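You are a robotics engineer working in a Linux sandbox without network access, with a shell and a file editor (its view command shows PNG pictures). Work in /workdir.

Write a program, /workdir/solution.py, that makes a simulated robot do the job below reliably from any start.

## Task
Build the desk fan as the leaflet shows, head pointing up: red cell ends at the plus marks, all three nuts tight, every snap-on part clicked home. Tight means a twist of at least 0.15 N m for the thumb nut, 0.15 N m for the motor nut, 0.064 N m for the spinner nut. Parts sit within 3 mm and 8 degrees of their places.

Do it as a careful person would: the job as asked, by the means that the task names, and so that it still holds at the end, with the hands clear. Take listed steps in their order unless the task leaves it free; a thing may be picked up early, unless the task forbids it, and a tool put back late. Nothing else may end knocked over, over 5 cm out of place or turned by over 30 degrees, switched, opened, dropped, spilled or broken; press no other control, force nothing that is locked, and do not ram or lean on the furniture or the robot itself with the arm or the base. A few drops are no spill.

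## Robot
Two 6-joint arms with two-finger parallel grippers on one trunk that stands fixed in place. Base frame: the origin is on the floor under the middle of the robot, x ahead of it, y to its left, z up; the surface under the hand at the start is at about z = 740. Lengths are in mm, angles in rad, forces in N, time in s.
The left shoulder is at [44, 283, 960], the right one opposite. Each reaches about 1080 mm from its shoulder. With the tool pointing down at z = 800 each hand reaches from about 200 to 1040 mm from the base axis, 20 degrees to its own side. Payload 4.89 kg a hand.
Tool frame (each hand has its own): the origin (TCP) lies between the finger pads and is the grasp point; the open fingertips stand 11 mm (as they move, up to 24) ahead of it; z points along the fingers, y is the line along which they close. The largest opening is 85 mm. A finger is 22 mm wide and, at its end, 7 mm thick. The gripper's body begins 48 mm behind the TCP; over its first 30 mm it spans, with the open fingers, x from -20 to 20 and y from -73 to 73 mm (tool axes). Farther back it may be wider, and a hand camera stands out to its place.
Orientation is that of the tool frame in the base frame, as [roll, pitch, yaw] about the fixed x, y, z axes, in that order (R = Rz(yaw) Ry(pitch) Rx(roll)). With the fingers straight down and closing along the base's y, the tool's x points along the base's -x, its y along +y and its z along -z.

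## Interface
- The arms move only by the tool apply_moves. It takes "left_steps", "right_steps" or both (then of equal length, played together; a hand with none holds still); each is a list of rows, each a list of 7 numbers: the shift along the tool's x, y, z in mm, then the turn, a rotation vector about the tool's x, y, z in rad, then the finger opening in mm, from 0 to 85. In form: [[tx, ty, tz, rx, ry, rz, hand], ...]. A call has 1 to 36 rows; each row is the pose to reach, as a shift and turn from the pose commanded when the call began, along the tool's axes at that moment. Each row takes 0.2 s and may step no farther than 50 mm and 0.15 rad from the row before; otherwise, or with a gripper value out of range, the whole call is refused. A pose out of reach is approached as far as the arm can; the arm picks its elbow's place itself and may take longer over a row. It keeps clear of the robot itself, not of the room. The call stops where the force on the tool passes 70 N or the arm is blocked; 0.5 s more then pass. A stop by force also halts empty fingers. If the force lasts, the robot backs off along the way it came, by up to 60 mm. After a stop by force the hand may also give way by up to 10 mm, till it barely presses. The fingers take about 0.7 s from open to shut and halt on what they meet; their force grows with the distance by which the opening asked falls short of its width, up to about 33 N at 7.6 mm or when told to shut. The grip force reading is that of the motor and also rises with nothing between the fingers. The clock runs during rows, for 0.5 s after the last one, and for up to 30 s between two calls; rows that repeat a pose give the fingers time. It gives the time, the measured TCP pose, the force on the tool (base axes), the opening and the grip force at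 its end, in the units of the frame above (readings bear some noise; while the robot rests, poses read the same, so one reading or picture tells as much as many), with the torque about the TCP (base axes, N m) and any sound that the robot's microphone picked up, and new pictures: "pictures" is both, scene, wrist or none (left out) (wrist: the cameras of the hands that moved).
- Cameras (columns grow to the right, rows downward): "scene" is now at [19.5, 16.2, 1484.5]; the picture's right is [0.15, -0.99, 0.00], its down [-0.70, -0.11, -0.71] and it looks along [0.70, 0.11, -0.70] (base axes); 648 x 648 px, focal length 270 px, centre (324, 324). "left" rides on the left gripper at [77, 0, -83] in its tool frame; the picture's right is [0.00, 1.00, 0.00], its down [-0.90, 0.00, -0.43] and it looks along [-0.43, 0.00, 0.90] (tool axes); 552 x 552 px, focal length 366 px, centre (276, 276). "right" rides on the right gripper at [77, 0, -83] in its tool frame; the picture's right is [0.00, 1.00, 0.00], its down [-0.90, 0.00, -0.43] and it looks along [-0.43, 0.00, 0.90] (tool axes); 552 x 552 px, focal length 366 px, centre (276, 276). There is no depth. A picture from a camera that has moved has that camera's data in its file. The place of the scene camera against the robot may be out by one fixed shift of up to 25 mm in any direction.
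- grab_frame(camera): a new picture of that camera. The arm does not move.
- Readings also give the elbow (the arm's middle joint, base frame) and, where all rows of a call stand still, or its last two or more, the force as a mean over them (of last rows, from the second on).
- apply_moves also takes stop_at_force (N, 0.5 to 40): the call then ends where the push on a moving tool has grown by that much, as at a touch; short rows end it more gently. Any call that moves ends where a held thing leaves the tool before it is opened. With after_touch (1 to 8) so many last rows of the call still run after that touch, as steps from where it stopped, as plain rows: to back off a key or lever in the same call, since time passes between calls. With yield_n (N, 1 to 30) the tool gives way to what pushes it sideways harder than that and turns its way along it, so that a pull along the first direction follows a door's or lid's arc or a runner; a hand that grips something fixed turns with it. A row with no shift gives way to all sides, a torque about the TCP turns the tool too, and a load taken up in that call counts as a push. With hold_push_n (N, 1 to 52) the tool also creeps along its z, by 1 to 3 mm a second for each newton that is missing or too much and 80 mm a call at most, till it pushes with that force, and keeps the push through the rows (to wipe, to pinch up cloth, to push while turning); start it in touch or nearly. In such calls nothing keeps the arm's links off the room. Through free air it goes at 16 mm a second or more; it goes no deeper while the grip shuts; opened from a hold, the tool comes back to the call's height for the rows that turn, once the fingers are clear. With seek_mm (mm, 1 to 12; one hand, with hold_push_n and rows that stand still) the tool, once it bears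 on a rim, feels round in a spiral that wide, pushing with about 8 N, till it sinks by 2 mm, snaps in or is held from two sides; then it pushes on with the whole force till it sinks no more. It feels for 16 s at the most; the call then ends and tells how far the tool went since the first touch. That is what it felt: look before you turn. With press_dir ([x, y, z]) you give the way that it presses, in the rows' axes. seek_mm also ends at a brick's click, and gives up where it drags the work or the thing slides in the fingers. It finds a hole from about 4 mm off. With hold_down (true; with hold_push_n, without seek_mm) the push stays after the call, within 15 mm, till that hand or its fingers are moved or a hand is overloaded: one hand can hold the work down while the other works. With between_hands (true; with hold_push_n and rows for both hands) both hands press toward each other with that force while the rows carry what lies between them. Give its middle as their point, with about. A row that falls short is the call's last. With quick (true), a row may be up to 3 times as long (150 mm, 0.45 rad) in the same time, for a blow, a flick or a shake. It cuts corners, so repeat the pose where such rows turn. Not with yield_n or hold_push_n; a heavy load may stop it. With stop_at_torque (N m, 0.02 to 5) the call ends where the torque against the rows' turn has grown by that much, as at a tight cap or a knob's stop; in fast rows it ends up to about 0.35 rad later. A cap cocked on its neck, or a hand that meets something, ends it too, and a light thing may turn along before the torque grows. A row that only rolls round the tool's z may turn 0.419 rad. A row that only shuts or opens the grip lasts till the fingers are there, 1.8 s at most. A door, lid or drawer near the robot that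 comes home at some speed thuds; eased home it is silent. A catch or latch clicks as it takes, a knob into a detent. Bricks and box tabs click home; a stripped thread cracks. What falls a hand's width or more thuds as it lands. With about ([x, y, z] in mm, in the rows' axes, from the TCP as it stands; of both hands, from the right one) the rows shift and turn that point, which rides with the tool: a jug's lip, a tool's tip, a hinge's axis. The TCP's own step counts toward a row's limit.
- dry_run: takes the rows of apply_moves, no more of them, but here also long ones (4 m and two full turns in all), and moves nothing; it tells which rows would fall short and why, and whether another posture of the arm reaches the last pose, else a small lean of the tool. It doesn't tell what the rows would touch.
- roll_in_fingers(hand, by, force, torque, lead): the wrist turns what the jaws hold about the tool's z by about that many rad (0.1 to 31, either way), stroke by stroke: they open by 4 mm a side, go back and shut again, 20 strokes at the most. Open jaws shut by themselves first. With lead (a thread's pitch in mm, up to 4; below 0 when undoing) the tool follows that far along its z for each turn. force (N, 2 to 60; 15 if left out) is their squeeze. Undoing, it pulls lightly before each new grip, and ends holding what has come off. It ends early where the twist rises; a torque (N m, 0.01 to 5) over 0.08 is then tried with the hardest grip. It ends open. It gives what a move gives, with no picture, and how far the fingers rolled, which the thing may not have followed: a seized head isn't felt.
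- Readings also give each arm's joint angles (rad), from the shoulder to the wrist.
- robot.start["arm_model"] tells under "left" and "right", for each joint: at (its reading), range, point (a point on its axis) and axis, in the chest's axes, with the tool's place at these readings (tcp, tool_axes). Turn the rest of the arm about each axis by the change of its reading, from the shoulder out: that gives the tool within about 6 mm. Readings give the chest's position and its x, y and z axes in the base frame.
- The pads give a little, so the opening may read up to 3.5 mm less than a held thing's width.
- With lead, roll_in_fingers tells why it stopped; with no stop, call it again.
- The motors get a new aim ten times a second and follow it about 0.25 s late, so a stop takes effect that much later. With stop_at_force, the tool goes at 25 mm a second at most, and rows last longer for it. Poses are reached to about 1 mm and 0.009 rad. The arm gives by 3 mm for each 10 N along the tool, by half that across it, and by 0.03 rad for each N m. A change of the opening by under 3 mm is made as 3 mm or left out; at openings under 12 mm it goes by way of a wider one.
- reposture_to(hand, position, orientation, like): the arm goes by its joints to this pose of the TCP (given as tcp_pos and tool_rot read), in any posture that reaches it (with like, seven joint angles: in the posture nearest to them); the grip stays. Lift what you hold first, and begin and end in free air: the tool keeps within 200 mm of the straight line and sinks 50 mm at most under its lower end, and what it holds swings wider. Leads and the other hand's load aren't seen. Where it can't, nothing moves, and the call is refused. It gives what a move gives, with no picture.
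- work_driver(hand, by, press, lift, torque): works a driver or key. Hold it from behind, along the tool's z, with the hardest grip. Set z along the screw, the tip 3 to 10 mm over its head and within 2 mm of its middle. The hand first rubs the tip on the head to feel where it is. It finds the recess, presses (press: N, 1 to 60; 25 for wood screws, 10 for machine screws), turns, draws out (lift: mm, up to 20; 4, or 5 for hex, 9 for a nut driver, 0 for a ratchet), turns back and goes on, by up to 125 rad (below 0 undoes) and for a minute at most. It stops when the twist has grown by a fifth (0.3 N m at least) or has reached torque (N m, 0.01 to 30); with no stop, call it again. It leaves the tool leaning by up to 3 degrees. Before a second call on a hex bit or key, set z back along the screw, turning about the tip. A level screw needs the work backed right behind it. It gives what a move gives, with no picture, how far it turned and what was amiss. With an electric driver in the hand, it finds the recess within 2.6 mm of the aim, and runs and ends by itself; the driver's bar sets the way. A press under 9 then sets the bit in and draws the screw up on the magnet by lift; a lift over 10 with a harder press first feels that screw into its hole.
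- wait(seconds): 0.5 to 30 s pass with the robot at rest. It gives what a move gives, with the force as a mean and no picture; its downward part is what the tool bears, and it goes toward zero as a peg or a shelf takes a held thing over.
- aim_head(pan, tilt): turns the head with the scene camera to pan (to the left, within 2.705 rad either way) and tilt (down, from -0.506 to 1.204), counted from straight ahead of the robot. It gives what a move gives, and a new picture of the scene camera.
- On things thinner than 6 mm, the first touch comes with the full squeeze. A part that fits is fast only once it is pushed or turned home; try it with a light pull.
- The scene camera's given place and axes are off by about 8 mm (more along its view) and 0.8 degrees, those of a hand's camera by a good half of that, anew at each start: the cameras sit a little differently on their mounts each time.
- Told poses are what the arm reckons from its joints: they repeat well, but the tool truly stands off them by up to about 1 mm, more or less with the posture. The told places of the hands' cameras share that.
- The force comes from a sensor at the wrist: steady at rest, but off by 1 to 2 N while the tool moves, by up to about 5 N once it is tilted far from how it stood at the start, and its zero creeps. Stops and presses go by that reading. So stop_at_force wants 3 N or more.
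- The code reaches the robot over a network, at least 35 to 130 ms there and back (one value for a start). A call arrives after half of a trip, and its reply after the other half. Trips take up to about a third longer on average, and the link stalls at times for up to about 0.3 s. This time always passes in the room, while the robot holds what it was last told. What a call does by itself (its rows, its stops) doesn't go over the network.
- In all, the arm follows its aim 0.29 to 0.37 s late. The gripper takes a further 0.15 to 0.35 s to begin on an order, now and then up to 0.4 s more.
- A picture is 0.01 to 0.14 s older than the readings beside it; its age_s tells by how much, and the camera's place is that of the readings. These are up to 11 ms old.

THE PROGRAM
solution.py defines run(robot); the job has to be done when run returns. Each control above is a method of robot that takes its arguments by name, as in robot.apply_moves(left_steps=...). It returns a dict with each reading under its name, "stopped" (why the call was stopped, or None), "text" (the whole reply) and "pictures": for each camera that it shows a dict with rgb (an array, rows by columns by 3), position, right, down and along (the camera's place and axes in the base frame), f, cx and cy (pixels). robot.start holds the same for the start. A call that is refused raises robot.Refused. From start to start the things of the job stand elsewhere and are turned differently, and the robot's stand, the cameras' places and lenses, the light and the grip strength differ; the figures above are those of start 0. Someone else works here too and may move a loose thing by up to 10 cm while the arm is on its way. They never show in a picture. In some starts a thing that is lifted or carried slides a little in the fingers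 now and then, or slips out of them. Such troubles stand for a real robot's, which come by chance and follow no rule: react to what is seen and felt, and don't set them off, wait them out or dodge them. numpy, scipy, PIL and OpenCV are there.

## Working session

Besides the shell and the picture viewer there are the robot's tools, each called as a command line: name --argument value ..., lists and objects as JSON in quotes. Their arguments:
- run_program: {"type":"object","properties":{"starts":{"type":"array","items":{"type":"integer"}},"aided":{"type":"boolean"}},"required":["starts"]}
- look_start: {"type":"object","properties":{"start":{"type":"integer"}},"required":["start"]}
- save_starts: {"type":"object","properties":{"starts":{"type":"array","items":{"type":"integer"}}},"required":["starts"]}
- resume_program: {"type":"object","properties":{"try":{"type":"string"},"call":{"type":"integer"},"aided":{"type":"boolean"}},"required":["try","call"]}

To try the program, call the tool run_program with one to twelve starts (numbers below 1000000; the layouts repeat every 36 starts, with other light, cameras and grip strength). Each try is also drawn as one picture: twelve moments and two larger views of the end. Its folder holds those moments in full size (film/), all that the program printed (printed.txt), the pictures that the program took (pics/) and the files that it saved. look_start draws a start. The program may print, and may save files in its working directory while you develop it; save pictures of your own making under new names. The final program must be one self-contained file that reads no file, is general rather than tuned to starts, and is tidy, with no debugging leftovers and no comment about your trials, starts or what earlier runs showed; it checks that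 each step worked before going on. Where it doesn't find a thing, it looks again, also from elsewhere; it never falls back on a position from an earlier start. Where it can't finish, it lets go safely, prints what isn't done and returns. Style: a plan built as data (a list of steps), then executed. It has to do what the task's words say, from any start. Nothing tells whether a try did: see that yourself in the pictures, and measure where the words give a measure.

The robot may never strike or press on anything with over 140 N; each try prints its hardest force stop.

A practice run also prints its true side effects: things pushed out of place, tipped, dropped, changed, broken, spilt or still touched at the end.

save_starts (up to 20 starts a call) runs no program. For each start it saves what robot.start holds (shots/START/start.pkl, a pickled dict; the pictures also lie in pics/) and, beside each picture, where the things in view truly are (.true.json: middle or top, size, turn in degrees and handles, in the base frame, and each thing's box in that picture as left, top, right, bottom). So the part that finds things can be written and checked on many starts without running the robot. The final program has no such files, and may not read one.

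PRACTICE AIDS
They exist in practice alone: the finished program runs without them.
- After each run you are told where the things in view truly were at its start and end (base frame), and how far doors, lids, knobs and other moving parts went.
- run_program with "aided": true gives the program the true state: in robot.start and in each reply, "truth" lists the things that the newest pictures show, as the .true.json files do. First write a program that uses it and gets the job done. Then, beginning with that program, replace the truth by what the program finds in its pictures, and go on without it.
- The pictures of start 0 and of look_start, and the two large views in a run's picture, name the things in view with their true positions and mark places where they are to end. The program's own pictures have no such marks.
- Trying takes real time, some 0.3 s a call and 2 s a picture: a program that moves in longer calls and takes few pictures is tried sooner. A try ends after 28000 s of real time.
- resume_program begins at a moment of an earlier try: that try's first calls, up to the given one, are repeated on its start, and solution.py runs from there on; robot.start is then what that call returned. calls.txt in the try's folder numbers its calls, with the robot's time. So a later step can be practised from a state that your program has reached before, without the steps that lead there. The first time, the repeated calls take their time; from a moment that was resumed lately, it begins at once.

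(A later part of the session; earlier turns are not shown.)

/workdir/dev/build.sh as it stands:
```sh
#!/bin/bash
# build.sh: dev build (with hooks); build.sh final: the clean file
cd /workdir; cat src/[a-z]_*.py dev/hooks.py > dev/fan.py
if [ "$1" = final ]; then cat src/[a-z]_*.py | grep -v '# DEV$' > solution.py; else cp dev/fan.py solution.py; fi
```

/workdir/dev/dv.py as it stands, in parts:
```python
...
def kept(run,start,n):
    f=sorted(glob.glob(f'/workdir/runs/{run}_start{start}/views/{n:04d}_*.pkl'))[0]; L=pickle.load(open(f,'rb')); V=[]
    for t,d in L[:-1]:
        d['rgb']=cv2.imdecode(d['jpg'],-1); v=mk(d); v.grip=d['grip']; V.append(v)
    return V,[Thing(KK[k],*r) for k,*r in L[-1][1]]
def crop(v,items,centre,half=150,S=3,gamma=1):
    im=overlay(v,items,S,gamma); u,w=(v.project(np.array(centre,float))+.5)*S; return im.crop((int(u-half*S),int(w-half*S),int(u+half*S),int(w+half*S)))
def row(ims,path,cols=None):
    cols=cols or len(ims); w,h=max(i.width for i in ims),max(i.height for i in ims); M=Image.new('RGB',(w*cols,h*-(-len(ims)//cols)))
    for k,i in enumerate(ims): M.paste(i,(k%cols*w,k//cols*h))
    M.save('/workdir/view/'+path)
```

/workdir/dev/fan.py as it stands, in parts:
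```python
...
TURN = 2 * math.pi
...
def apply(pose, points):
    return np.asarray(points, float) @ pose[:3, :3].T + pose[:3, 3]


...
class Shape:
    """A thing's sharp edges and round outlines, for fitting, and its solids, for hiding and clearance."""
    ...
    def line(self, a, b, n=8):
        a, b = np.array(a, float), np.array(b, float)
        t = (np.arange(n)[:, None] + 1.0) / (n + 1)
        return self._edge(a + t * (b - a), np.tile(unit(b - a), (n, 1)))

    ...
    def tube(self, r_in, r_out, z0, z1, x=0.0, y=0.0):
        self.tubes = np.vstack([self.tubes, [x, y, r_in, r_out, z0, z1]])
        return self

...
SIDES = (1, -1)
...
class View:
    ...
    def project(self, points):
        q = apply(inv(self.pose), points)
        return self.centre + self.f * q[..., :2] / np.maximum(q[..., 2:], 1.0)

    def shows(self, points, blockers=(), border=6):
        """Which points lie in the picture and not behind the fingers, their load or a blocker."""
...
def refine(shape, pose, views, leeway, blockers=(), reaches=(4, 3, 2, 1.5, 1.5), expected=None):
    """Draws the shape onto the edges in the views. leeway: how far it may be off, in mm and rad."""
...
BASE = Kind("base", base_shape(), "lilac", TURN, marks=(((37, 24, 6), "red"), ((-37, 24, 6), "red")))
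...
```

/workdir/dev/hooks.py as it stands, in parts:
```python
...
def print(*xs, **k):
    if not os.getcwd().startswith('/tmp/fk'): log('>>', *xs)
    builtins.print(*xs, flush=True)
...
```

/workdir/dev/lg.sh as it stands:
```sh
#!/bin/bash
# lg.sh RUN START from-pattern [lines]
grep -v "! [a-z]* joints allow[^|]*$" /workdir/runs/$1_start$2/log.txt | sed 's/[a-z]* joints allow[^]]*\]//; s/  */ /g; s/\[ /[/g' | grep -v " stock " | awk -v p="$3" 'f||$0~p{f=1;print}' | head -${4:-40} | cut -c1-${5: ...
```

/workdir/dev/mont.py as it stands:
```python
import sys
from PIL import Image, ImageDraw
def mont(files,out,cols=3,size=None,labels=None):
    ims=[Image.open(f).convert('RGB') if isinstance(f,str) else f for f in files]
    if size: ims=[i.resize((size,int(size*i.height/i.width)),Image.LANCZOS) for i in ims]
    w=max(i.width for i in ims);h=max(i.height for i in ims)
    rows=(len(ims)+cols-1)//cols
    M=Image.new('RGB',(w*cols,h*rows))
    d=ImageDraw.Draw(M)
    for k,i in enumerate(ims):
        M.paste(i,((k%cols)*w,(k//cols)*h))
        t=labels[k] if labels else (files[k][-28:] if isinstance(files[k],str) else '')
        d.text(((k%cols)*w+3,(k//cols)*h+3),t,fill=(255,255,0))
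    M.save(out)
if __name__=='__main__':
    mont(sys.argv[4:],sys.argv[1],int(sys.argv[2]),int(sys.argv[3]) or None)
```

```bash
cd /workdir && for s in 0 2; do echo "#### $s"; dev/lg.sh 012 $s "== ballast" 75 170; done
```

```text
#### 0
== ballast @55 t=98 cpu=20 mem=282 01:13
 [61] fan base(743.2,122.0,740.2 y-90.8 t0.0) [-0.13 -0.07 -0.1 ] r[0. 0. 0.] s0.88/1297
 [61] take left ballast(926.2,308.6,739.7 y-0.0 t0.0) cost 4.8 taking 1.0 lean 0 w 32
 [70] gripped 31.30 off [0.27 0. -0.34] open 1.01 F[0.5 -0.7 1.1] T[0.12 0.09 0.01]
 [72] load ballast [-0.22 -0.12 0.08] r[-0. -0.2 -0. ] s0.87/86 | wide [-0.51 -0.12 0.34] r[-0. -0.5 0. ] s0.87/86 w 31.30
 [75] load ballast [-0.07 -0.04 0.06] r[0. 0.2 0. ] s0.75/86 | wide [-0.02 -0.04 0.02] r[0. 0.3 0. ] s0.78/86 w 31.30
 [75] seat base(743.0,121.9,740.1 y-90.7 t0.0) [0.28 0.1 0.01] r[0. 0. -0.] s0.79/313
 [77] touch [0. -0.11 -0.3 ] F[0.5 -0.6 1.4] T[0.07 0.08 0. ]
 [85] fan base(743.3,122.0,740.1 y-90.8 t0.0) [-0.15 0.02 0.05] r[-0. 0. -0.] s0.86/1250
 [85] check ballast (-0.2,-0.1,-0.6 y90.4 t0.4) 0.79 330 0.76
== first cell @85 t=159 cpu=23 mem=282 01:14
 [85] fan base(743.2,122.1,740.2 y-90.8 t0.0) [-0. -0. 0.] r[-0. 0. 0.] s0.86/1251
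 [85] take left cell(651.6,613.7,739.9 y-40.3 t0.0) cost 13.2 taking 1.0 lean 0 w 18.2
 [94] gripped 18.00 off [-0.78 -0. -0.12] open 0.98 F[-0.6 -0.9 0.7] T[0.13 -0.03 -0.01]
 [96] load cell [-0.26 0.06 -0.33] r[0. -0.2 -0.1] s0.82/56 | wide [1.43 0.07 -1.79] r[0. 0.7 -0. ] s0.91/54 w 18.00
 [99] load cell [-0.31 -0.06 0.07] r[-0. -0.2 0.1] s0.84/55 | wide [-1.55 -0. 1.16] r[0. -1. 0.2] s0.86/56 w 18.00
 [99] seat base(743.2,122.1,740.2 y-90.8 t0.0) [0.07 0.13 -0.12] r[-0. 0. -0.] s0.84/191
 [101] touch [0.38 -0.58 0.92] F[0.6 0.4 0.9] T[-0.03 0.02 0.02]
 [109] fan base(743.2,122.2,740.1 y-90.8 t0.0) [-0.81 -0.79 0.1 ] r[0. 0. -0.2] s0.83/1148
 [109] check cell (-0.6,-0.0,0.6 y-0.1 t1.7) 0.79 229 0.55
== second cell @109 t=214 cpu=25 mem=282 01:15
 [109] fan base(742.4,121.4,740.2 y-91.0 t0.0) [-0.01 -0. 0.01] r[0. 0. -0.] s0.82/1154
 [109] take left cell(657.1,508.9,747.7 y2.1 t0.0) cost 14.5 taking 2.3 lean 0 w 18.2
 [118] gripped 18.00 off [-0.07 0. -0.52] open 1.99 F[0.1 0. 0.3] T[0. 0.04 0.02]
 [120] load cell [0.61 0.05 0.18] r[0. 0.4 0.1] s0.84/60 | wide [1.09 0.05 -0.45] r[0. 1.2 0. ] s0.89/62 w 18.00
 [123] load cell [0.08 -0.03 -0.42] r[-0. 0.3 -0.1] s0.92/60 | wide [0.24 -0.03 -0.71] r[-0. 0.6 -0.2] s0.94/60 w 18.00
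 [123] seat base(742.4,121.4,740.2 y-91.1 t0.0) [0.42 -0.12 -0.02] r[0. 0. 0.] s0.75/198
 [125] touch [0.19 -0.37 0.25] F[0.5 -0.3 1.3] T[0.05 0.14 0. ]
 [133] fan base(742.9,121.3,740.2 y-91.0 t0.0) [0.1 1.1 -0.03] r[0. 0. 0.5] s0.77/1080
 [133] check cell (1.2,-0.8,-1.0 y-0.7 t0.5) 0.86 208 0.62
== speed board @133 t=264 cpu=27 mem=282 01:16
 [133] fan base(743.0,122.4,740.1 y-90.5 t0.0) [-0. -0. -0.] r[0. 0. -0.1] s0.78/1075
 [133] take left speed board(986.1,387.8,739.7 y-31.4 t0.0) cost 4.5 taking 2.7 lean 10 w 6
 [142] gripped 5.60 off [-0.1 0. 0.61] open 1.82 F[-1. -1. 0.1] T[0.13 -0.08 -0.02]
 [144] load speed board [0.21 0.08 0.23] r[0. 0.5 0. ] s0.82/39 | wide [1.4 -0.23 0.43] r[0.1 3.7 -0.3] s0.76/40 w 5.60
 [147] load speed board [-0.05 -0.26 0.01] r[0.1 0.1 -0.3] s0.83/39 | wide [-0.11 -0.25 0.17] r[0. 0.2 -0.3] s0.83/39 w 5.60
 [147] seat base(743.0,122.4,740.1 y-90.6 t0.0) [0.29 0.14 -0.08] r[0. 0. -0.1] s0.76/171
 [149] touch [0.44 -0.23 0.23] F[0.6 -0.7 1.4] T[0.09 0.12 0. ]
 [150] press 12 [0.74 -0.23 0.03] F[-3.7 0. 11.5] T[0.13 0.27 -0.04]
 [151] ! | heard: snap
 [151] press 20 [0.24 -0.13 -0.97] F[-7.8 3.4 18.3] T[0.14 0.18 0.03]
 [160] fan base(743.2,122.5,740.0 y-90.6 t0.0) [-0.04 -0.49 0.14] r[-0. 0. 0.4] s0.79/1077
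 [160] check speed board (-0.4,0.2,-0.2 y0.1 t0.5) 0.77 329 0.66
== deck @160 t=322 cpu=28 mem=282 01:17
 [160] fan base(743.2,122.0,740.2 y-90.3 t0.0) [-0.01 0.01 0.01] r[-0. 0.1 -0.2] s0.79/1074
 [160] take left deck(674.0,321.9,739.3 y-86.1 t0.1) cost 2.3 taking 0.9 lean 0 w 43.8
 [169] gripped 42.30 off [-0.4 -0. -0.29] open 0.95 F[-0.3 -0.5 0.7] T[0.03 0.02 -0.02]
 [171] load deck [0.51 -0.14 0.38] r[-0.2 0.2 -0. ] s0.65/167 | wide [0.77 -0.15 0.3 ] r[-0.1 0.1 0.1] s0.68/167 w 42.30
 [174] load deck [-0.42 -0.01 0.12] r[-0.1 -0.1 0.3] s0.75/166 | wide [-0.51 0.01 0.22] r[-0.2 -0.1 0.3] s0.73/166 w 42.30
 [174] seat base(743.2,122.0,740.2 y-90.4 t0.0) [-0.05 -0.11 -0.01] r[0. -0. -0.] s0.89/7
 [176] touch [0.13 0.15 1.22] F[0.3 -0.1 0.9] T[0. 0.09 0.01]
 [177] press 12 [0.53 -0.15 1.12] F[-1.9 0.2 10.7] T[0.1 0.21 0.01]
 [178] press 20 [0.63 -0.15 0.82] F[-4.6 -0.9 20.2] T[0.07 0.16 0.01]
 [179] ! | heard: snap
 [179] press 27 [-0.07 -0.15 -0.18] F[-6.3 -0.1 26.2] T[0.06 0.14 0.04]
 [188] fan base(743.2,122.0,740.2 y-90.4 t0.0) [0.51 0.29 -1.4 ] r[-0. -0.1 -6.5] s0.55/212
 [188] check deck (0.1,-0.2,1.4 y3.1 t0.1) 0.69 570 0.51
== speed knob @188 t=380 cpu=30 mem=282 01:18
 [188] fan deck(743.5,122.3,765.8 y-93.9 t0.1) [0.02 0.01 0.01] r[-0. 0. 3.4] s0.75/564
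 [188] take left speed knob(894.6,242.4,740.4 y140.9 t0.0) cost 4.1 taking 1.7 lean 0 w 24
 [198] gripped 23.60 off [-0.05 0. 1.04] open 2.00 F[0.3 0.6 0.8] T[-0.09 0.07 0. ]
 [200] load speed knob [0.5 0.18 -0.1 ] r[0.1 -0.4 0.3] s0.95/79 | wide [0.65 0.19 -0.37] r[0. -0.6 0.2] s0.96/79 w 23.60
 [203] load speed knob [0.42 -0.03 0.38] r[-0. 0.6 -0.2] s0.93/79 | wide [0.2 -0.04 0.7 ] r[-0. 0.7 -0.2] s0.95/79 w 23.60
 [203] seat deck(743.5,122.3,765.8 y-90.5 t0.0) [-0.9 0.19 0.05] r[-0. -0. 0.1] s0.79/89
 [205] touch [1.01 0.58 4.26] F[0.6 -1.2 0. ] T[0.17 -0.02 0. ]
 [206] pushed [0.61 0.38 1.16] F[1.7 0.1 4.8] T[0.06 -0.02 0. ]
 [207] press 12 [0.71 0.08 1.06] F[-0.3 0.8 13. ] T[0.05 -0.01 0. ]
 [208] ! | heard: snap
 [208] press 20 [1.01 0.08 0.26] F[-2.2 1. 19.5] T[0.16 -0.01 0.03]
 [217] fan deck(742.6,122.5,765.9 y-90.4 t0.0) [0.79 -0.25 -0.01] r[0. 0. 1.7] s0.76/515
 [217] check speed knob (-1.4,-0.0,0.3 y-1.9 t0.4) 0.82 328 0.77
== far parts fetched @217 t=444 cpu=32 mem=282 01:20
 [217] take right motor nut(911.6,-66.3,739.3 y0.0 t0.0) cost 3.2 taking 1.9 lean 10 w 49
 [227] gripped 47.90 off [-0.33 -0. 0.27] open 1.07 F[-0.4 -0.2 0.6] T[0.04 -0.05 0.01]
 [229] load motor nut [0.42 0.07 0.73] r[-0.1 -0. 0. ] s0.80/90 | wide [-0.14 0.01 1.39] r[-0. -0.4 -0. ] s0.81/93 w 47.90
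#### 2
== ballast @55 t=94 cpu=18 mem=284 01:13
 [61] fan base(708.1,-29.3,740.1 y-90.8 t0.0) [-0.04 -0.06 0.25] r[0. -0. -0.] s0.71/1304
 [61] take left ballast(810.0,146.9,739.8 y0.0 t0.0) cost 4.8 taking 0.9 lean 0 w 32
 [70] gripped 31.50 off [0.08 0. -0.7 ] open 0.95 F[0. 0.5 1.1] T[-0.11 0.03 0. ]
 [72] load ballast [0.16 0.28 -0.15] r[-0. -0.3 0. ] s0.87/88 | wide [0.2 0.28 -0.25] r[-0. -0.4 0. ] s0.87/88 w 31.50
 [75] load ballast [0.16 -0.11 -0.3 ] r[-0.1 0.1 0. ] s0.72/88 | wide [0.55 -0.1 -0.7 ] r[-0.1 0.4 -0. ] s0.72/88 w 31.50
 [75] seat base(708.1,-29.3,740.4 y-90.8 t0.0) [-0.21 -0.12 -0.26] r[0. 0. -0.] s0.74/328
 [77] touch [0.07 0.64 -0.4 ] F[-0.3 0.5 0.6] T[-0.07 -0.04 -0.01]
 [85] fan base(707.8,-29.5,740.1 y-90.9 t0.0) [0.02 0.07 0.05] r[0. -0. 0.1] s0.66/1255
 [85] check ballast (-0.6,0.3,-0.6 y90.0 t0.9) 0.67 331 0.66
== first cell @85 t=155 cpu=21 mem=284 01:14
 [85] fan base(707.9,-29.4,740.2 y-90.8 t0.0) [0. 0. -0.] r[0. -0. 0.] s0.66/1257
 [85] take left cell(736.9,435.9,739.6 y24.3 t0.0) cost 13.2 taking 0.9 lean 0 w 18.2
 [94] gripped 18.10 off [-0.16 -0. -0.74] open 0.95 F[-0.2 -0.2 0.6] T[0.02 0.02 -0.01]
 [96] load cell [0.67 -0.11 0.12] r[-0. 0.5 0.2] s0.62/60 | wide [1.03 -0.08 -0.39] r[-0. 1.1 0.2] s0.65/62 w 18.10
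 [99] load cell [0.38 0.14 -0. ] r[0. -0.2 -0.7] s0.63/63 | wide [0.35 0.07 0.02] r[0. -0.4 -0.6] s0.69/62 w 18.10
 [99] seat base(707.9,-29.4,740.2 y-90.8 t0.0) [0.14 0.1 0.14] r[0. 0. -0.] s0.68/248
 [101] touch [-0.12 0.12 -0.05] F[0. 0.4 1. ] T[-0.08 0.03 -0.01]
 [109] fan base(708.0,-29.3,740.3 y-90.8 t0.0) [0.52 -1.46 -0.15] r[0. -0. -0.3] s0.59/1183
 [109] check cell (-0.1,-0.0,-1.0 y2.1 t1.1) 0.75 214 0.52
== second cell @109 t=207 cpu=24 mem=284 01:15
 [109] fan base(708.5,-30.8,740.2 y-91.1 t0.0) [-0.02 0.01 -0.01] r[0. -0. -0.1] s0.59/1171
 [109] take left cell(598.4,456.7,739.4 y-177.8 t0.0) cost 13.9 taking 0.9 lean 0 w 18.2
 [118] gripped 18.50 off [0.03 -0. 0.54] open 0.95 F[0.1 0.4 0.7] T[-0.06 0.03 0. ]
 [120] load cell [0.07 0.28 0.22] r[0. -0.3 -0.2] s0.79/67 | wide [-0.06 0.28 0.45] r[0. -0.6 -0.1] s0.85/67 w 18.50
 [124] load cell [0.75 -0.43 -0.16] r[-0.1 0.2 0.4] s0.83/69 | wide [0.93 -0.47 -0.52] r[-0.1 0.4 0.1] s0.84/68 w 18.10
 [124] seat base(708.5,-30.8,740.1 y-91.3 t0.0) [-0.24 -0.49 -0.07] r[0. 0. -0.] s0.72/209
 [126] touch [0.08 0.41 4.11] F[-1.8 0.3 0.8] T[-0.06 -0.09 -0.02]
 [127] pushed [0.28 0.51 -0.39] F[-1.8 0.9 4.7] T[0. 0.08 -0.03]
 [135] fan base(708.3,-31.2,740.1 y-91.3 t0.0) [-0.09 1.63 0.14] r[0. -0. 1.6] s0.53/1071
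 [135] check cell (2.0,-0.7,-0.3 y-1.6 t1.2) 0.63 221 0.46
== speed board @135 t=264 cpu=25 mem=284 01:16
 [142] fan base(708.2,-29.6,740.2 y-89.7 t0.0) [-0.35 0.43 -0.22] r[0. -0. -2.8] s0.50/1088
 [142] take right speed board(882.3,-33.9,739.2 y-41.7 t0.0) cost 3.2 taking 1.8 lean 10 w 6
 [151] gripped 6.10 off [-0.15 0. 0.11] open 0.97 F[-0.2 0.7 0.8] T[-0.09 -0.02 -0.02]
 [153] load speed board [0.7 0.13 0.18] r[-0.1 0.5 1.1] s0.73/38 | wide [0.83 0.07 1.03] r[-0.1 2.7 0.1] s0.87/39 w 6.10
 [156] load speed board [-0.05 0.12 0.09] r[0.2 -0.4 -1.4] s0.70/41 | wide [-0.53 0.22 0.85] r[0.2 0. -1.3] s0.72/41 w 6.10
 [156] seat base(707.8,-29.2,740.0 y-92.5 t0.0) [0.21 -0.04 -0.1 ] r[0. 0. 0.1] s0.61/168
 [158] touch [0.11 0.18 3.42] F[-0.7 0.1 0.3] T[-0.03 -0.07 0.01]
 [159] pushed [0.61 0.48 3.32] F[-1.8 0. 6.3] T[-0.1 -0.06 0. ]
>> The speed board does not go in.
 [163] load speed board [0.27 0.12 0.25] r[0.1 -0.2 -1.3] s0.71/41 | wide [-0.17 0.15 1.01] r[0.1 0.4 -1.4] s0.79/41 w 6.10
 [163] seat base(708.0,-29.2,739.9 y-92.4 t0.0) [-0.09 -0.11 -0.04] r[0. 0. 0.] s0.66/173
 [165] touch [0.4 -0.78 1.06] F[-0.8 0.7 1.2] T[-0.12 -0.04 0. ]
 [166] press 12 [0.4 -0.68 0.76] F[-3.7 -1.4 12.8] T[-0.11 0.01 0.02]
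 [167] ! | heard: snap
 [167] press 20 [0.1 -0.68 -0.54] F[-8. -2.4 19.2] T[-0.2 0.1 -0.01]
 [176] fan base(707.9,-29.3,739.9 y-92.4 t0.0) [0.23 0.35 0.08] r[0. 0. 1.6] s0.49/1094
 [176] check speed board (-0.6,-0.3,-0.4 y-1.6 t1.0) 0.68 323 0.59
== deck @176 t=346 cpu=27 mem=284 01:18
 [176] fan base(708.2,-29.0,739.9 y-90.8 t0.0) [0. -0.04 0.05] r[0. 0. -1.2] s0.50/1095
 [176] take right deck(630.3,169.5,739.8 y87.1 t0.1) cost 2.4 taking 1.1 lean 0 w 43.8
 [186] gripped 44.10 off [0.02 -0. -0.08] open 1.05 F[-0.7 0. 0.4] T[-0.02 -0.11 0. ]
 [188] load deck [0.27 -0.54 0.27] r[0. 0.1 0. ] s0.56/171 | wide [0.5 -0.59 0.29] r[0. -0.1 -0.2] s0.58/173 w 44.10
 [192] load deck [0.46 0.87 -0.22] r[-0.2 0.1 0. ] s0.62/173 | wide [0.76 0.77 -0.59] r[0. 0.2 0.2] s0.68/173 w 44.10
 [192] seat base(708.2,-29.0,740.0 y-92.0 t0.0) [-0.32 -0.12 -0.01] r[-0. -0. 0.] s0.82/23
 [194] touch [-0.32 0.85 9.32] F[-0.3 0.3 -0.7] T[-0.05 -0.05 -0.01]
 [195] pushed [-0.42 0.05 1.12] F[-1.6 -0.8 6.1] T[-0.15 0.15 0. ]
 [196] press 12 [-0.22 0.05 1.02] F[-3.5 -1.3 11.9] T[-0.2 0.18 0. ]
 [197] press 20 [-0.02 0.05 0.82] F[-5.9 -2.4 18.2] T[-0.15 0.06 0.01]
 [198] ! | heard: snap
 [198] press 27 [-0.52 0.05 -0.48] F[-8. -6. 26.3] T[-0.22 0.26 0.01]
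 [207] fan base(708.2,-29.0,740.0 y-92.0 t0.0) [0.36 1.17 2.09] r[0. -0. -2.] s0.58/352
 [207] check deck (0.2,-0.2,-2.1 y1.6 t0.2) 0.72 554 0.54
== speed knob @207 t=411 cpu=29 mem=284 01:19
 [214] fan deck(708.3,-28.0,765.6 y-92.4 t0.2) [0.28 -0.52 0.26] r[-0. -0. 0.4] s0.69/555
 [214] take left speed knob(876.9,247.5,740.6 y17.8 t0.0) cost 3.5 taking 1.1 lean 0 w 24
 [224] gripped 23.50 off [-0.12 -0. -0.08] open 1.05 F[-0.2 0.6 0.6] T[-0.07 -0.02 -0.01]
 [226] load speed knob [0.38 -0.2 0. ] r[-0. -0.2 0.1] s0.94/78 | wide [0.47 -0.2 -0.09] r[-0. -0.2 0.1] s0.95/78 w 23.50
 [229] load speed knob [-0.17 0.17 0.12] r[-0.1 0.7 -0.2] s0.83/77 | wide [0.18 0.17 -0.11] r[-0. 1.4 -0. ] s0.85/77 w 23.50
 [229] seat deck(708.6,-28.6,765.9 y-92.0 t0.0) [-0.95 -0.09 0.3 ] r[0. -0. 0.2] s0.70/88
 [231] touch [0.51 0.16 6.78] F[-0.3 -0.3 -0.2] T[-0.06 -0.03 -0.03]
 [232] pushed [0.61 -0.14 1.08] F[-0.7 0.3 6.2] T[0. 0.06 -0.03]
 [233] press 12 [0.71 -0.14 0.98] F[-3. -0.9 12.2] T[-0.02 0.06 -0.03]
 [234] ! | heard: snap
```

```bash
cd /workdir && dev/build.sh && cat > dev/tmp.py <<'E'
from dv import *
ims=[]
for s in (0,4):
    V,T=kept('012',s,61); b=[t for t in T if t.kind is BASE][0]
    for v in V[1:2]:
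        ims.append(crop(v,[],b.position+[0,0,10],165,3))
row(ims,'a.png')
E
cd dev && python tmp.py; ls ../runs/012_start0/views | head -50
```

```text
0034_survey.pkl
0044_true_up.pkl
0055_true_up.pkl
0061_fan_base.pkl
0065_at_ballast.pkl
0072_load_ballast.pkl
0075_load_ballast.pkl
0085_fan_base.pkl
0089_at_cell.pkl
0096_load_cell.pkl
0099_load_cell.pkl
0109_fan_base.pkl
0113_at_cell.pkl
0120_load_cell.pkl
0123_load_cell.pkl
0133_fan_base.pkl
0137_at_speed_board.pkl
0144_load_speed_board.pkl
0147_load_speed_board.pkl
0160_fan_base.pkl
0164_at_deck.pkl
0171_load_deck.pkl
0174_load_deck.pkl
0188_fan_base.pkl
0192_at_speed_knob.pkl
0200_load_speed_knob.pkl
0203_load_speed_knob.pkl
0217_fan_deck.pkl
0222_at_motor_nut.pkl
0229_load_motor_nut.pkl
0232_load_motor_nut.pkl
0240_at_yoke.pkl
0247_load_yoke.pkl
0250_load_yoke.pkl
0257_load_yoke.pkl
0264_load_yoke.pkl
0271_load_yoke.pkl
0280_fan_deck.pkl
0284_at_yoke.pkl
0291_load_yoke.pkl
0294_load_yoke.pkl
0301_load_yoke.pkl
0308_load_yoke.pkl
0315_load_yoke.pkl
0324_fan_deck.pkl
0328_at_yoke.pkl
0335_load_yoke.pkl
0338_load_yoke.pkl
0345_load_yoke.pkl
0352_load_yoke.pkl
```

View /workdir/view/a.png

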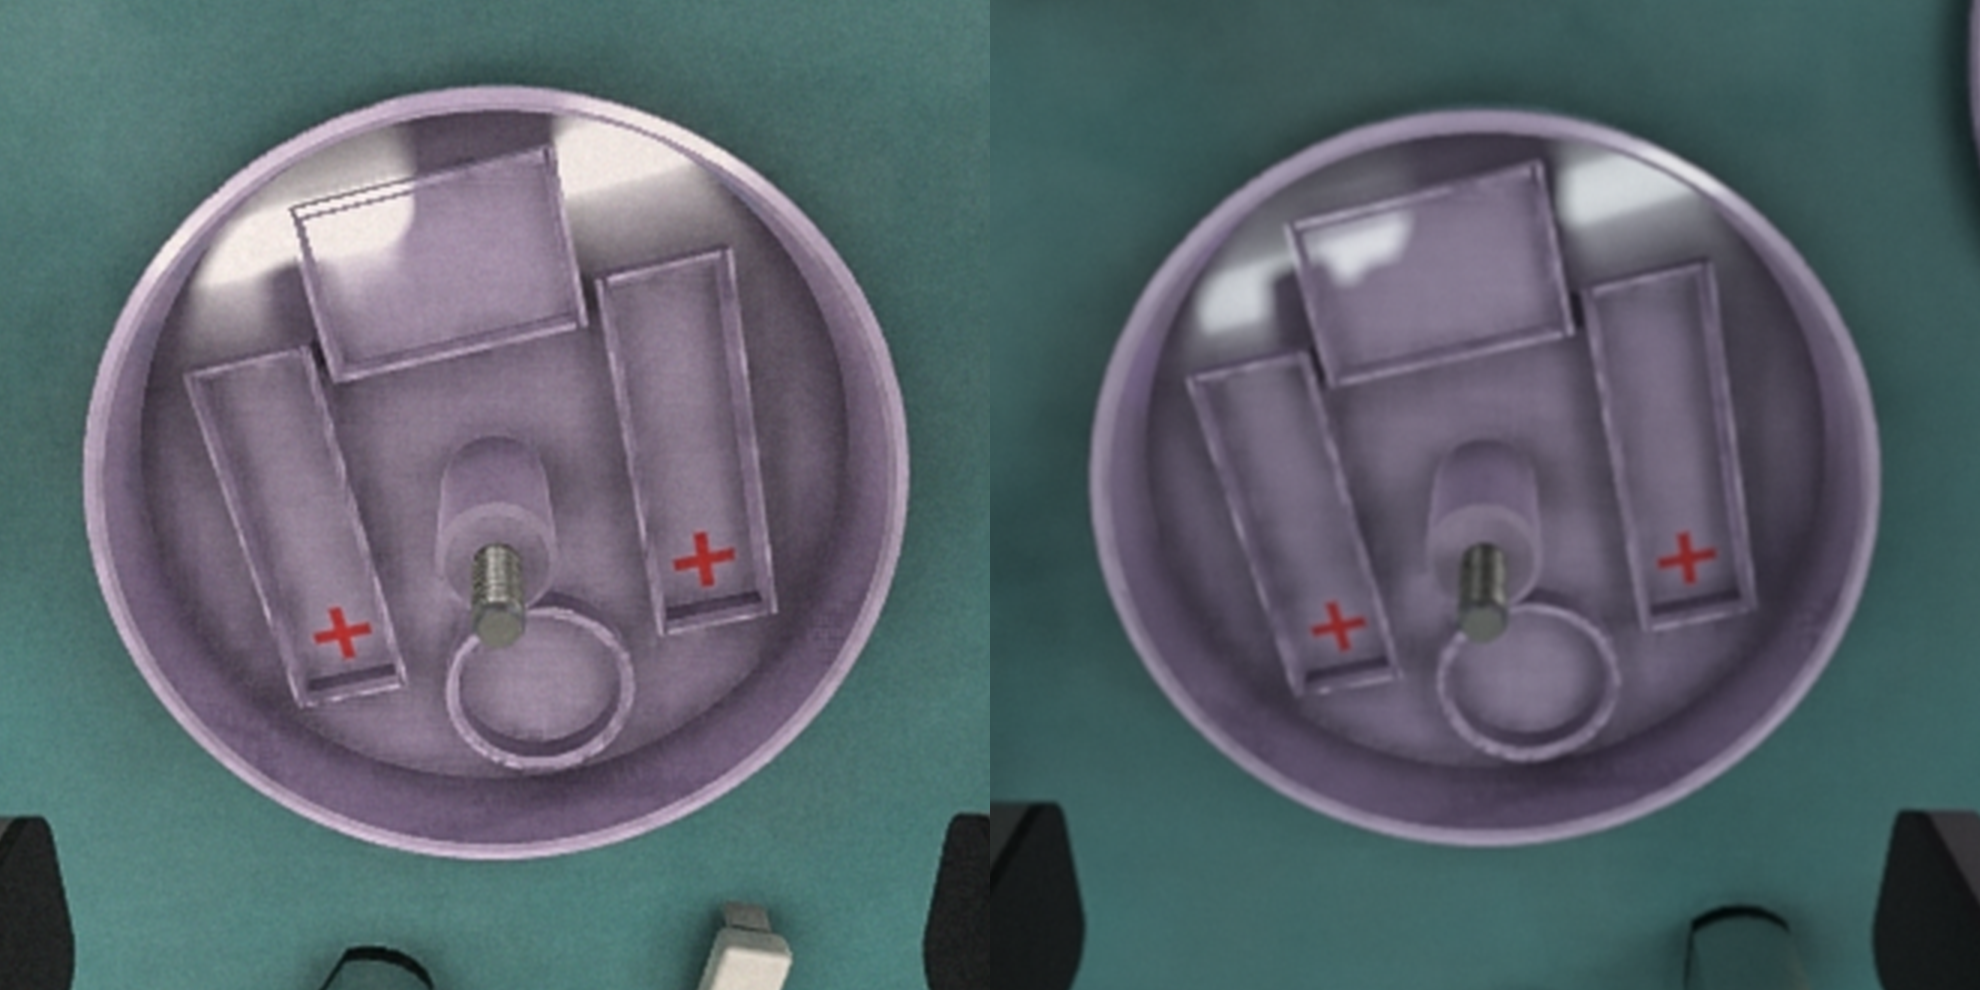

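```bash
cd /workdir/dev && cat > tmp.py <<'E'
from dv import *
# response maps over (offset, z) for the bay walls
data=[]
for s in (0,1):
  for n in (44,55,61):
    try: V,T=kept('012',s,n)
    except Exception as e: continue
    V61,T61=kept('012',s,61); b=[t for t in T61 if t.kind is BASE][0]
    for v in V:
        if np.linalg.norm((v.tool[:3,3]-b.position)[:2])>90: continue
        f=refine(BASE.shape,b.pose,[v],[3,3,3,.01,.01,.01])
        if f.share>.7: data.append((v,f.pose))
print(len(data))
def resp(lines):
    s=Shape()
    for a,b in lines: s.line(a,b,12)
    tot=[]
    for v,T in data:
        P0=apply(T,s.points); px=v.project(P0); al=v.project(apply(T,s.points+.2*s.tangents))-px; nrm=al[:,::-1]*[-1,1]/np.linalg.norm(al,axis=1)[:,None]
        ok=v.shows(P0,[(Shape().tube(67,70,0,29.6).tube(0,9.7,0,47).tube(0,4,0,65),T)])
        g=[cv2.remap(v.smooth,*( (px+d*nrm).astype('f4').T[:,:,None]),cv2.INTER_CUBIC).astype(float)[:,0]/100 for d in (-.5,.5)]
        tot+=list(np.minimum(np.linalg.norm(g[1]-g[0],axis=1),25)[ok])
    return np.mean(tot)
import matplotlib; matplotlib.use('Agg'); import matplotlib.pyplot as plt
fig,ax=plt.subplots(2,3,figsize=(16,9)); zs=np.arange(4,16,.33)
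def show(a,name,rng,f):
    M=np.array([[resp(f(d,z)) for d in rng] for z in zs]); a.imshow(M,origin='lower',extent=[rng[0],rng[-1],zs[0],zs[-1]],aspect='auto'); a.set_title(name)
show(ax[0,0],'cell side',np.arange(8,14,.2),lambda d,z:[((g*37+e*d,-30,z),(g*37+e*d,30,z)) for g in SIDES for e in SIDES])
show(ax[0,1],'cell end',np.arange(31,38,.2),lambda d,z:[((g*37-8,e*d,z),(g*37+8,e*d,z)) for g in SIDES for e in SIDES])
show(ax[0,2],'board side',np.arange(19,26,.2),lambda d,z:[((e*d,-54,z),(e*d,-32,z)) for e in SIDES])
show(ax[1,0],'board end',np.arange(11,18,.2),lambda d,z:[((-18,-43+e*d,z),(18,-43+e*d,z)) for e in SIDES])
A=np.arange(16)*TURN/16
show(ax[1,1],'ring',np.arange(14,21,.2),lambda d,z:[((d*np.cos(a-.05),42+d*np.sin(a-.05),z),(d*np.cos(a+.05),42+d*np.sin(a+.05),z)) for a in A])
zs=np.arange(24,34,.33)
show(ax[1,2],'rim',np.arange(65,72,.2),lambda d,z:[((d*np.cos(a-.02),d*np.sin(a-.02),z),(d*np.cos(a+.02),d*np.sin(a+.02),z)) for a in A])
plt.tight_layout(); plt.savefig('/workdir/view/a.png',dpi=80)
E
time python tmp.py
```

```text
16Traceback (most recent call last):
  File "/workdir/dev/tmp.py", line 24, in <module>
    import matplotlib; matplotlib.use('Agg'); import matplotlib.pyplot as plt
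    ^^^^^^^^^^^^^^^^^
ModuleNotFoundError: No module named 'matplotlib'

real	0m0.962s
user	0m1.111s
sys	0m0.072s
```

View /workdir/view/a.png

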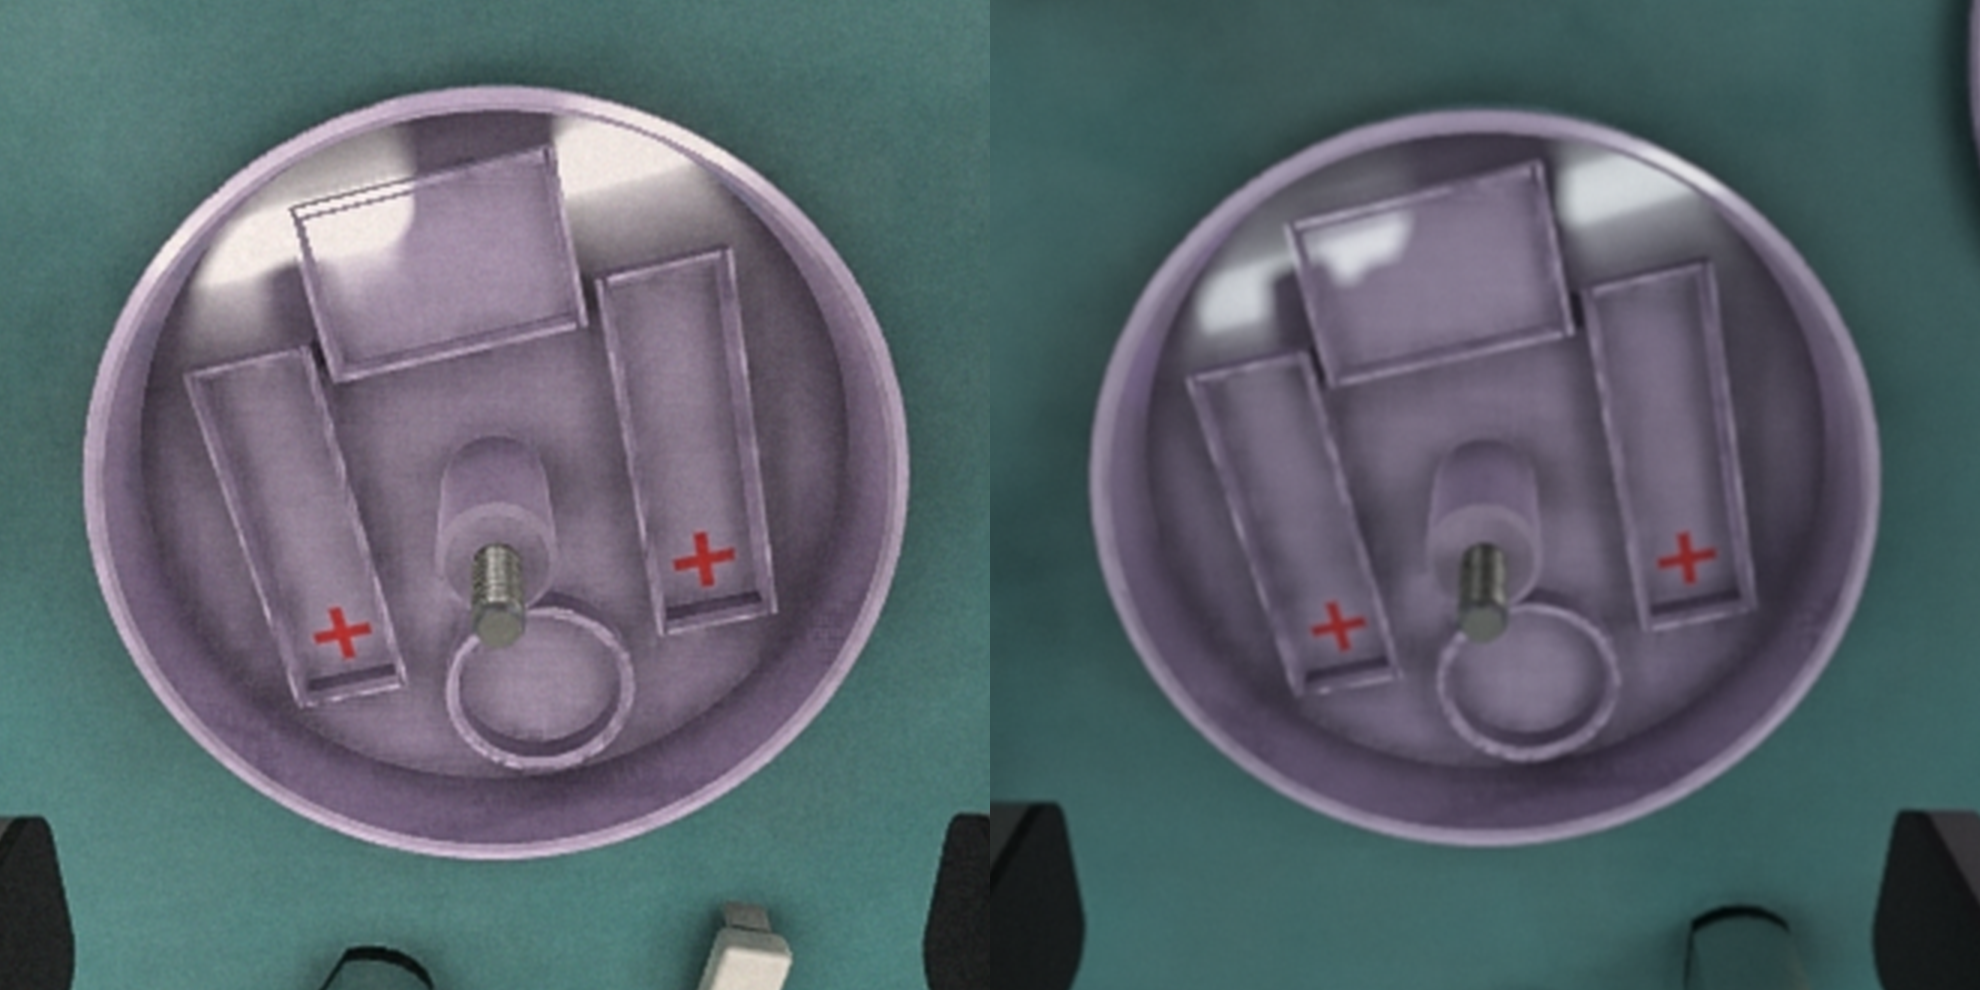

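```bash
cd /workdir/dev && python - <<'E'
s=open('tmp.py').read()
a=s.index("import matplotlib"); b=s.index("show(ax[0,0]")
s=s[:a]+'''zs=np.arange(4,16,.33); ims=[]; ax=np.zeros((2,3))
def show(a,name,rng,f):
    M=np.array([[resp(f(d,z)) for d in rng] for z in zs]); M=(M-M.min())/(M.max()-M.min())
    im=Image.fromarray(cv2.applyColorMap((255*M[::-1]).astype(np.uint8),cv2.COLORMAP_VIRIDIS)[...,::-1].copy()).resize((420,360),Image.BICUBIC); d=ImageDraw.Draw(im); d.text((150,4),name,fill='red')
    for k in range(int(rng[0])+1,int(rng[-1])+1): u=((k-rng[0])/(rng[1]-rng[0])+.5)/len(rng)*420; d.line([u,345,u,360],fill='white'); d.text((u+2,345),str(k),fill='white')
    for k in range(int(zs[0])+1,int(zs[-1])+1): w=360-((k-zs[0])/(zs[1]-zs[0])+.5)/len(zs)*360; d.line([0,w,8,w],fill='white'); d.text((10,w-5),str(k),fill='white')
    ims.append(im)
'''+s[b:].replace("plt.tight_layout(); plt.savefig('/workdir/view/a.png',dpi=80)","row(ims,'a.png',3)")
open('tmp.py','w').write(s)
E
time python tmp.py
```

```text
16
numpy/_core/fromnumeric.py:3860: RuntimeWarning: Mean of empty slice.
  return _methods._mean(a, axis=axis, dtype=dtype,
numpy/_core/_methods.py:144: RuntimeWarning: invalid value encountered in scalar divide
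  ret = ret.dtype.type(ret / rcount)
/workdir/dev/tmp.py:27: RuntimeWarning: invalid value encountered in cast
  im=Image.fromarray(cv2.applyColorMap((255*M[::-1]).astype(np.uint8),cv2.COLORMAP_VIRIDIS)[...,::-1].copy()).resize((420,360),Image.BICUBIC); d=ImageDraw.Draw(im); d.text((150,4),name,fill='red')

real	0m41.439s
user	0m41.588s
sys	0m0.064s
```

View /workdir/view/a.png

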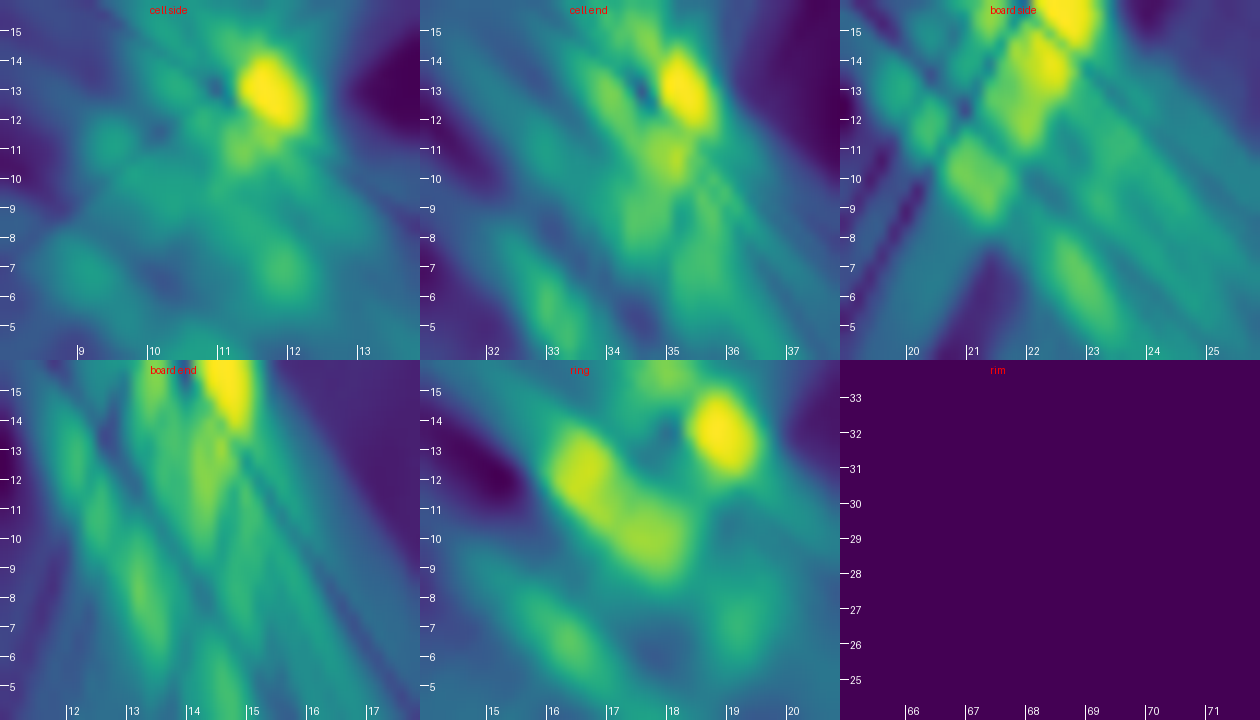

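```bash
cd /workdir/dev && python - <<'E'
s=open('tmp.py').read()
a=s.index("show(ax[0,0]")
s=s[:a]+'''zs=np.arange(9,21,.33)
show(0,'board side',np.arange(19,26,.2),lambda d,z:[((e*d,-54,z),(e*d,-32,z)) for e in SIDES])
show(0,'board end',np.arange(11,18,.2),lambda d,z:[((-18,-43+e*d,z),(18,-43+e*d,z)) for e in SIDES])
row(ims,'a.png',3)'''
open('tmp.py','w').write(s)
E
time python tmp.py
```

```text
16
real	0m10.545s
user	0m10.679s
sys	0m0.080s
```

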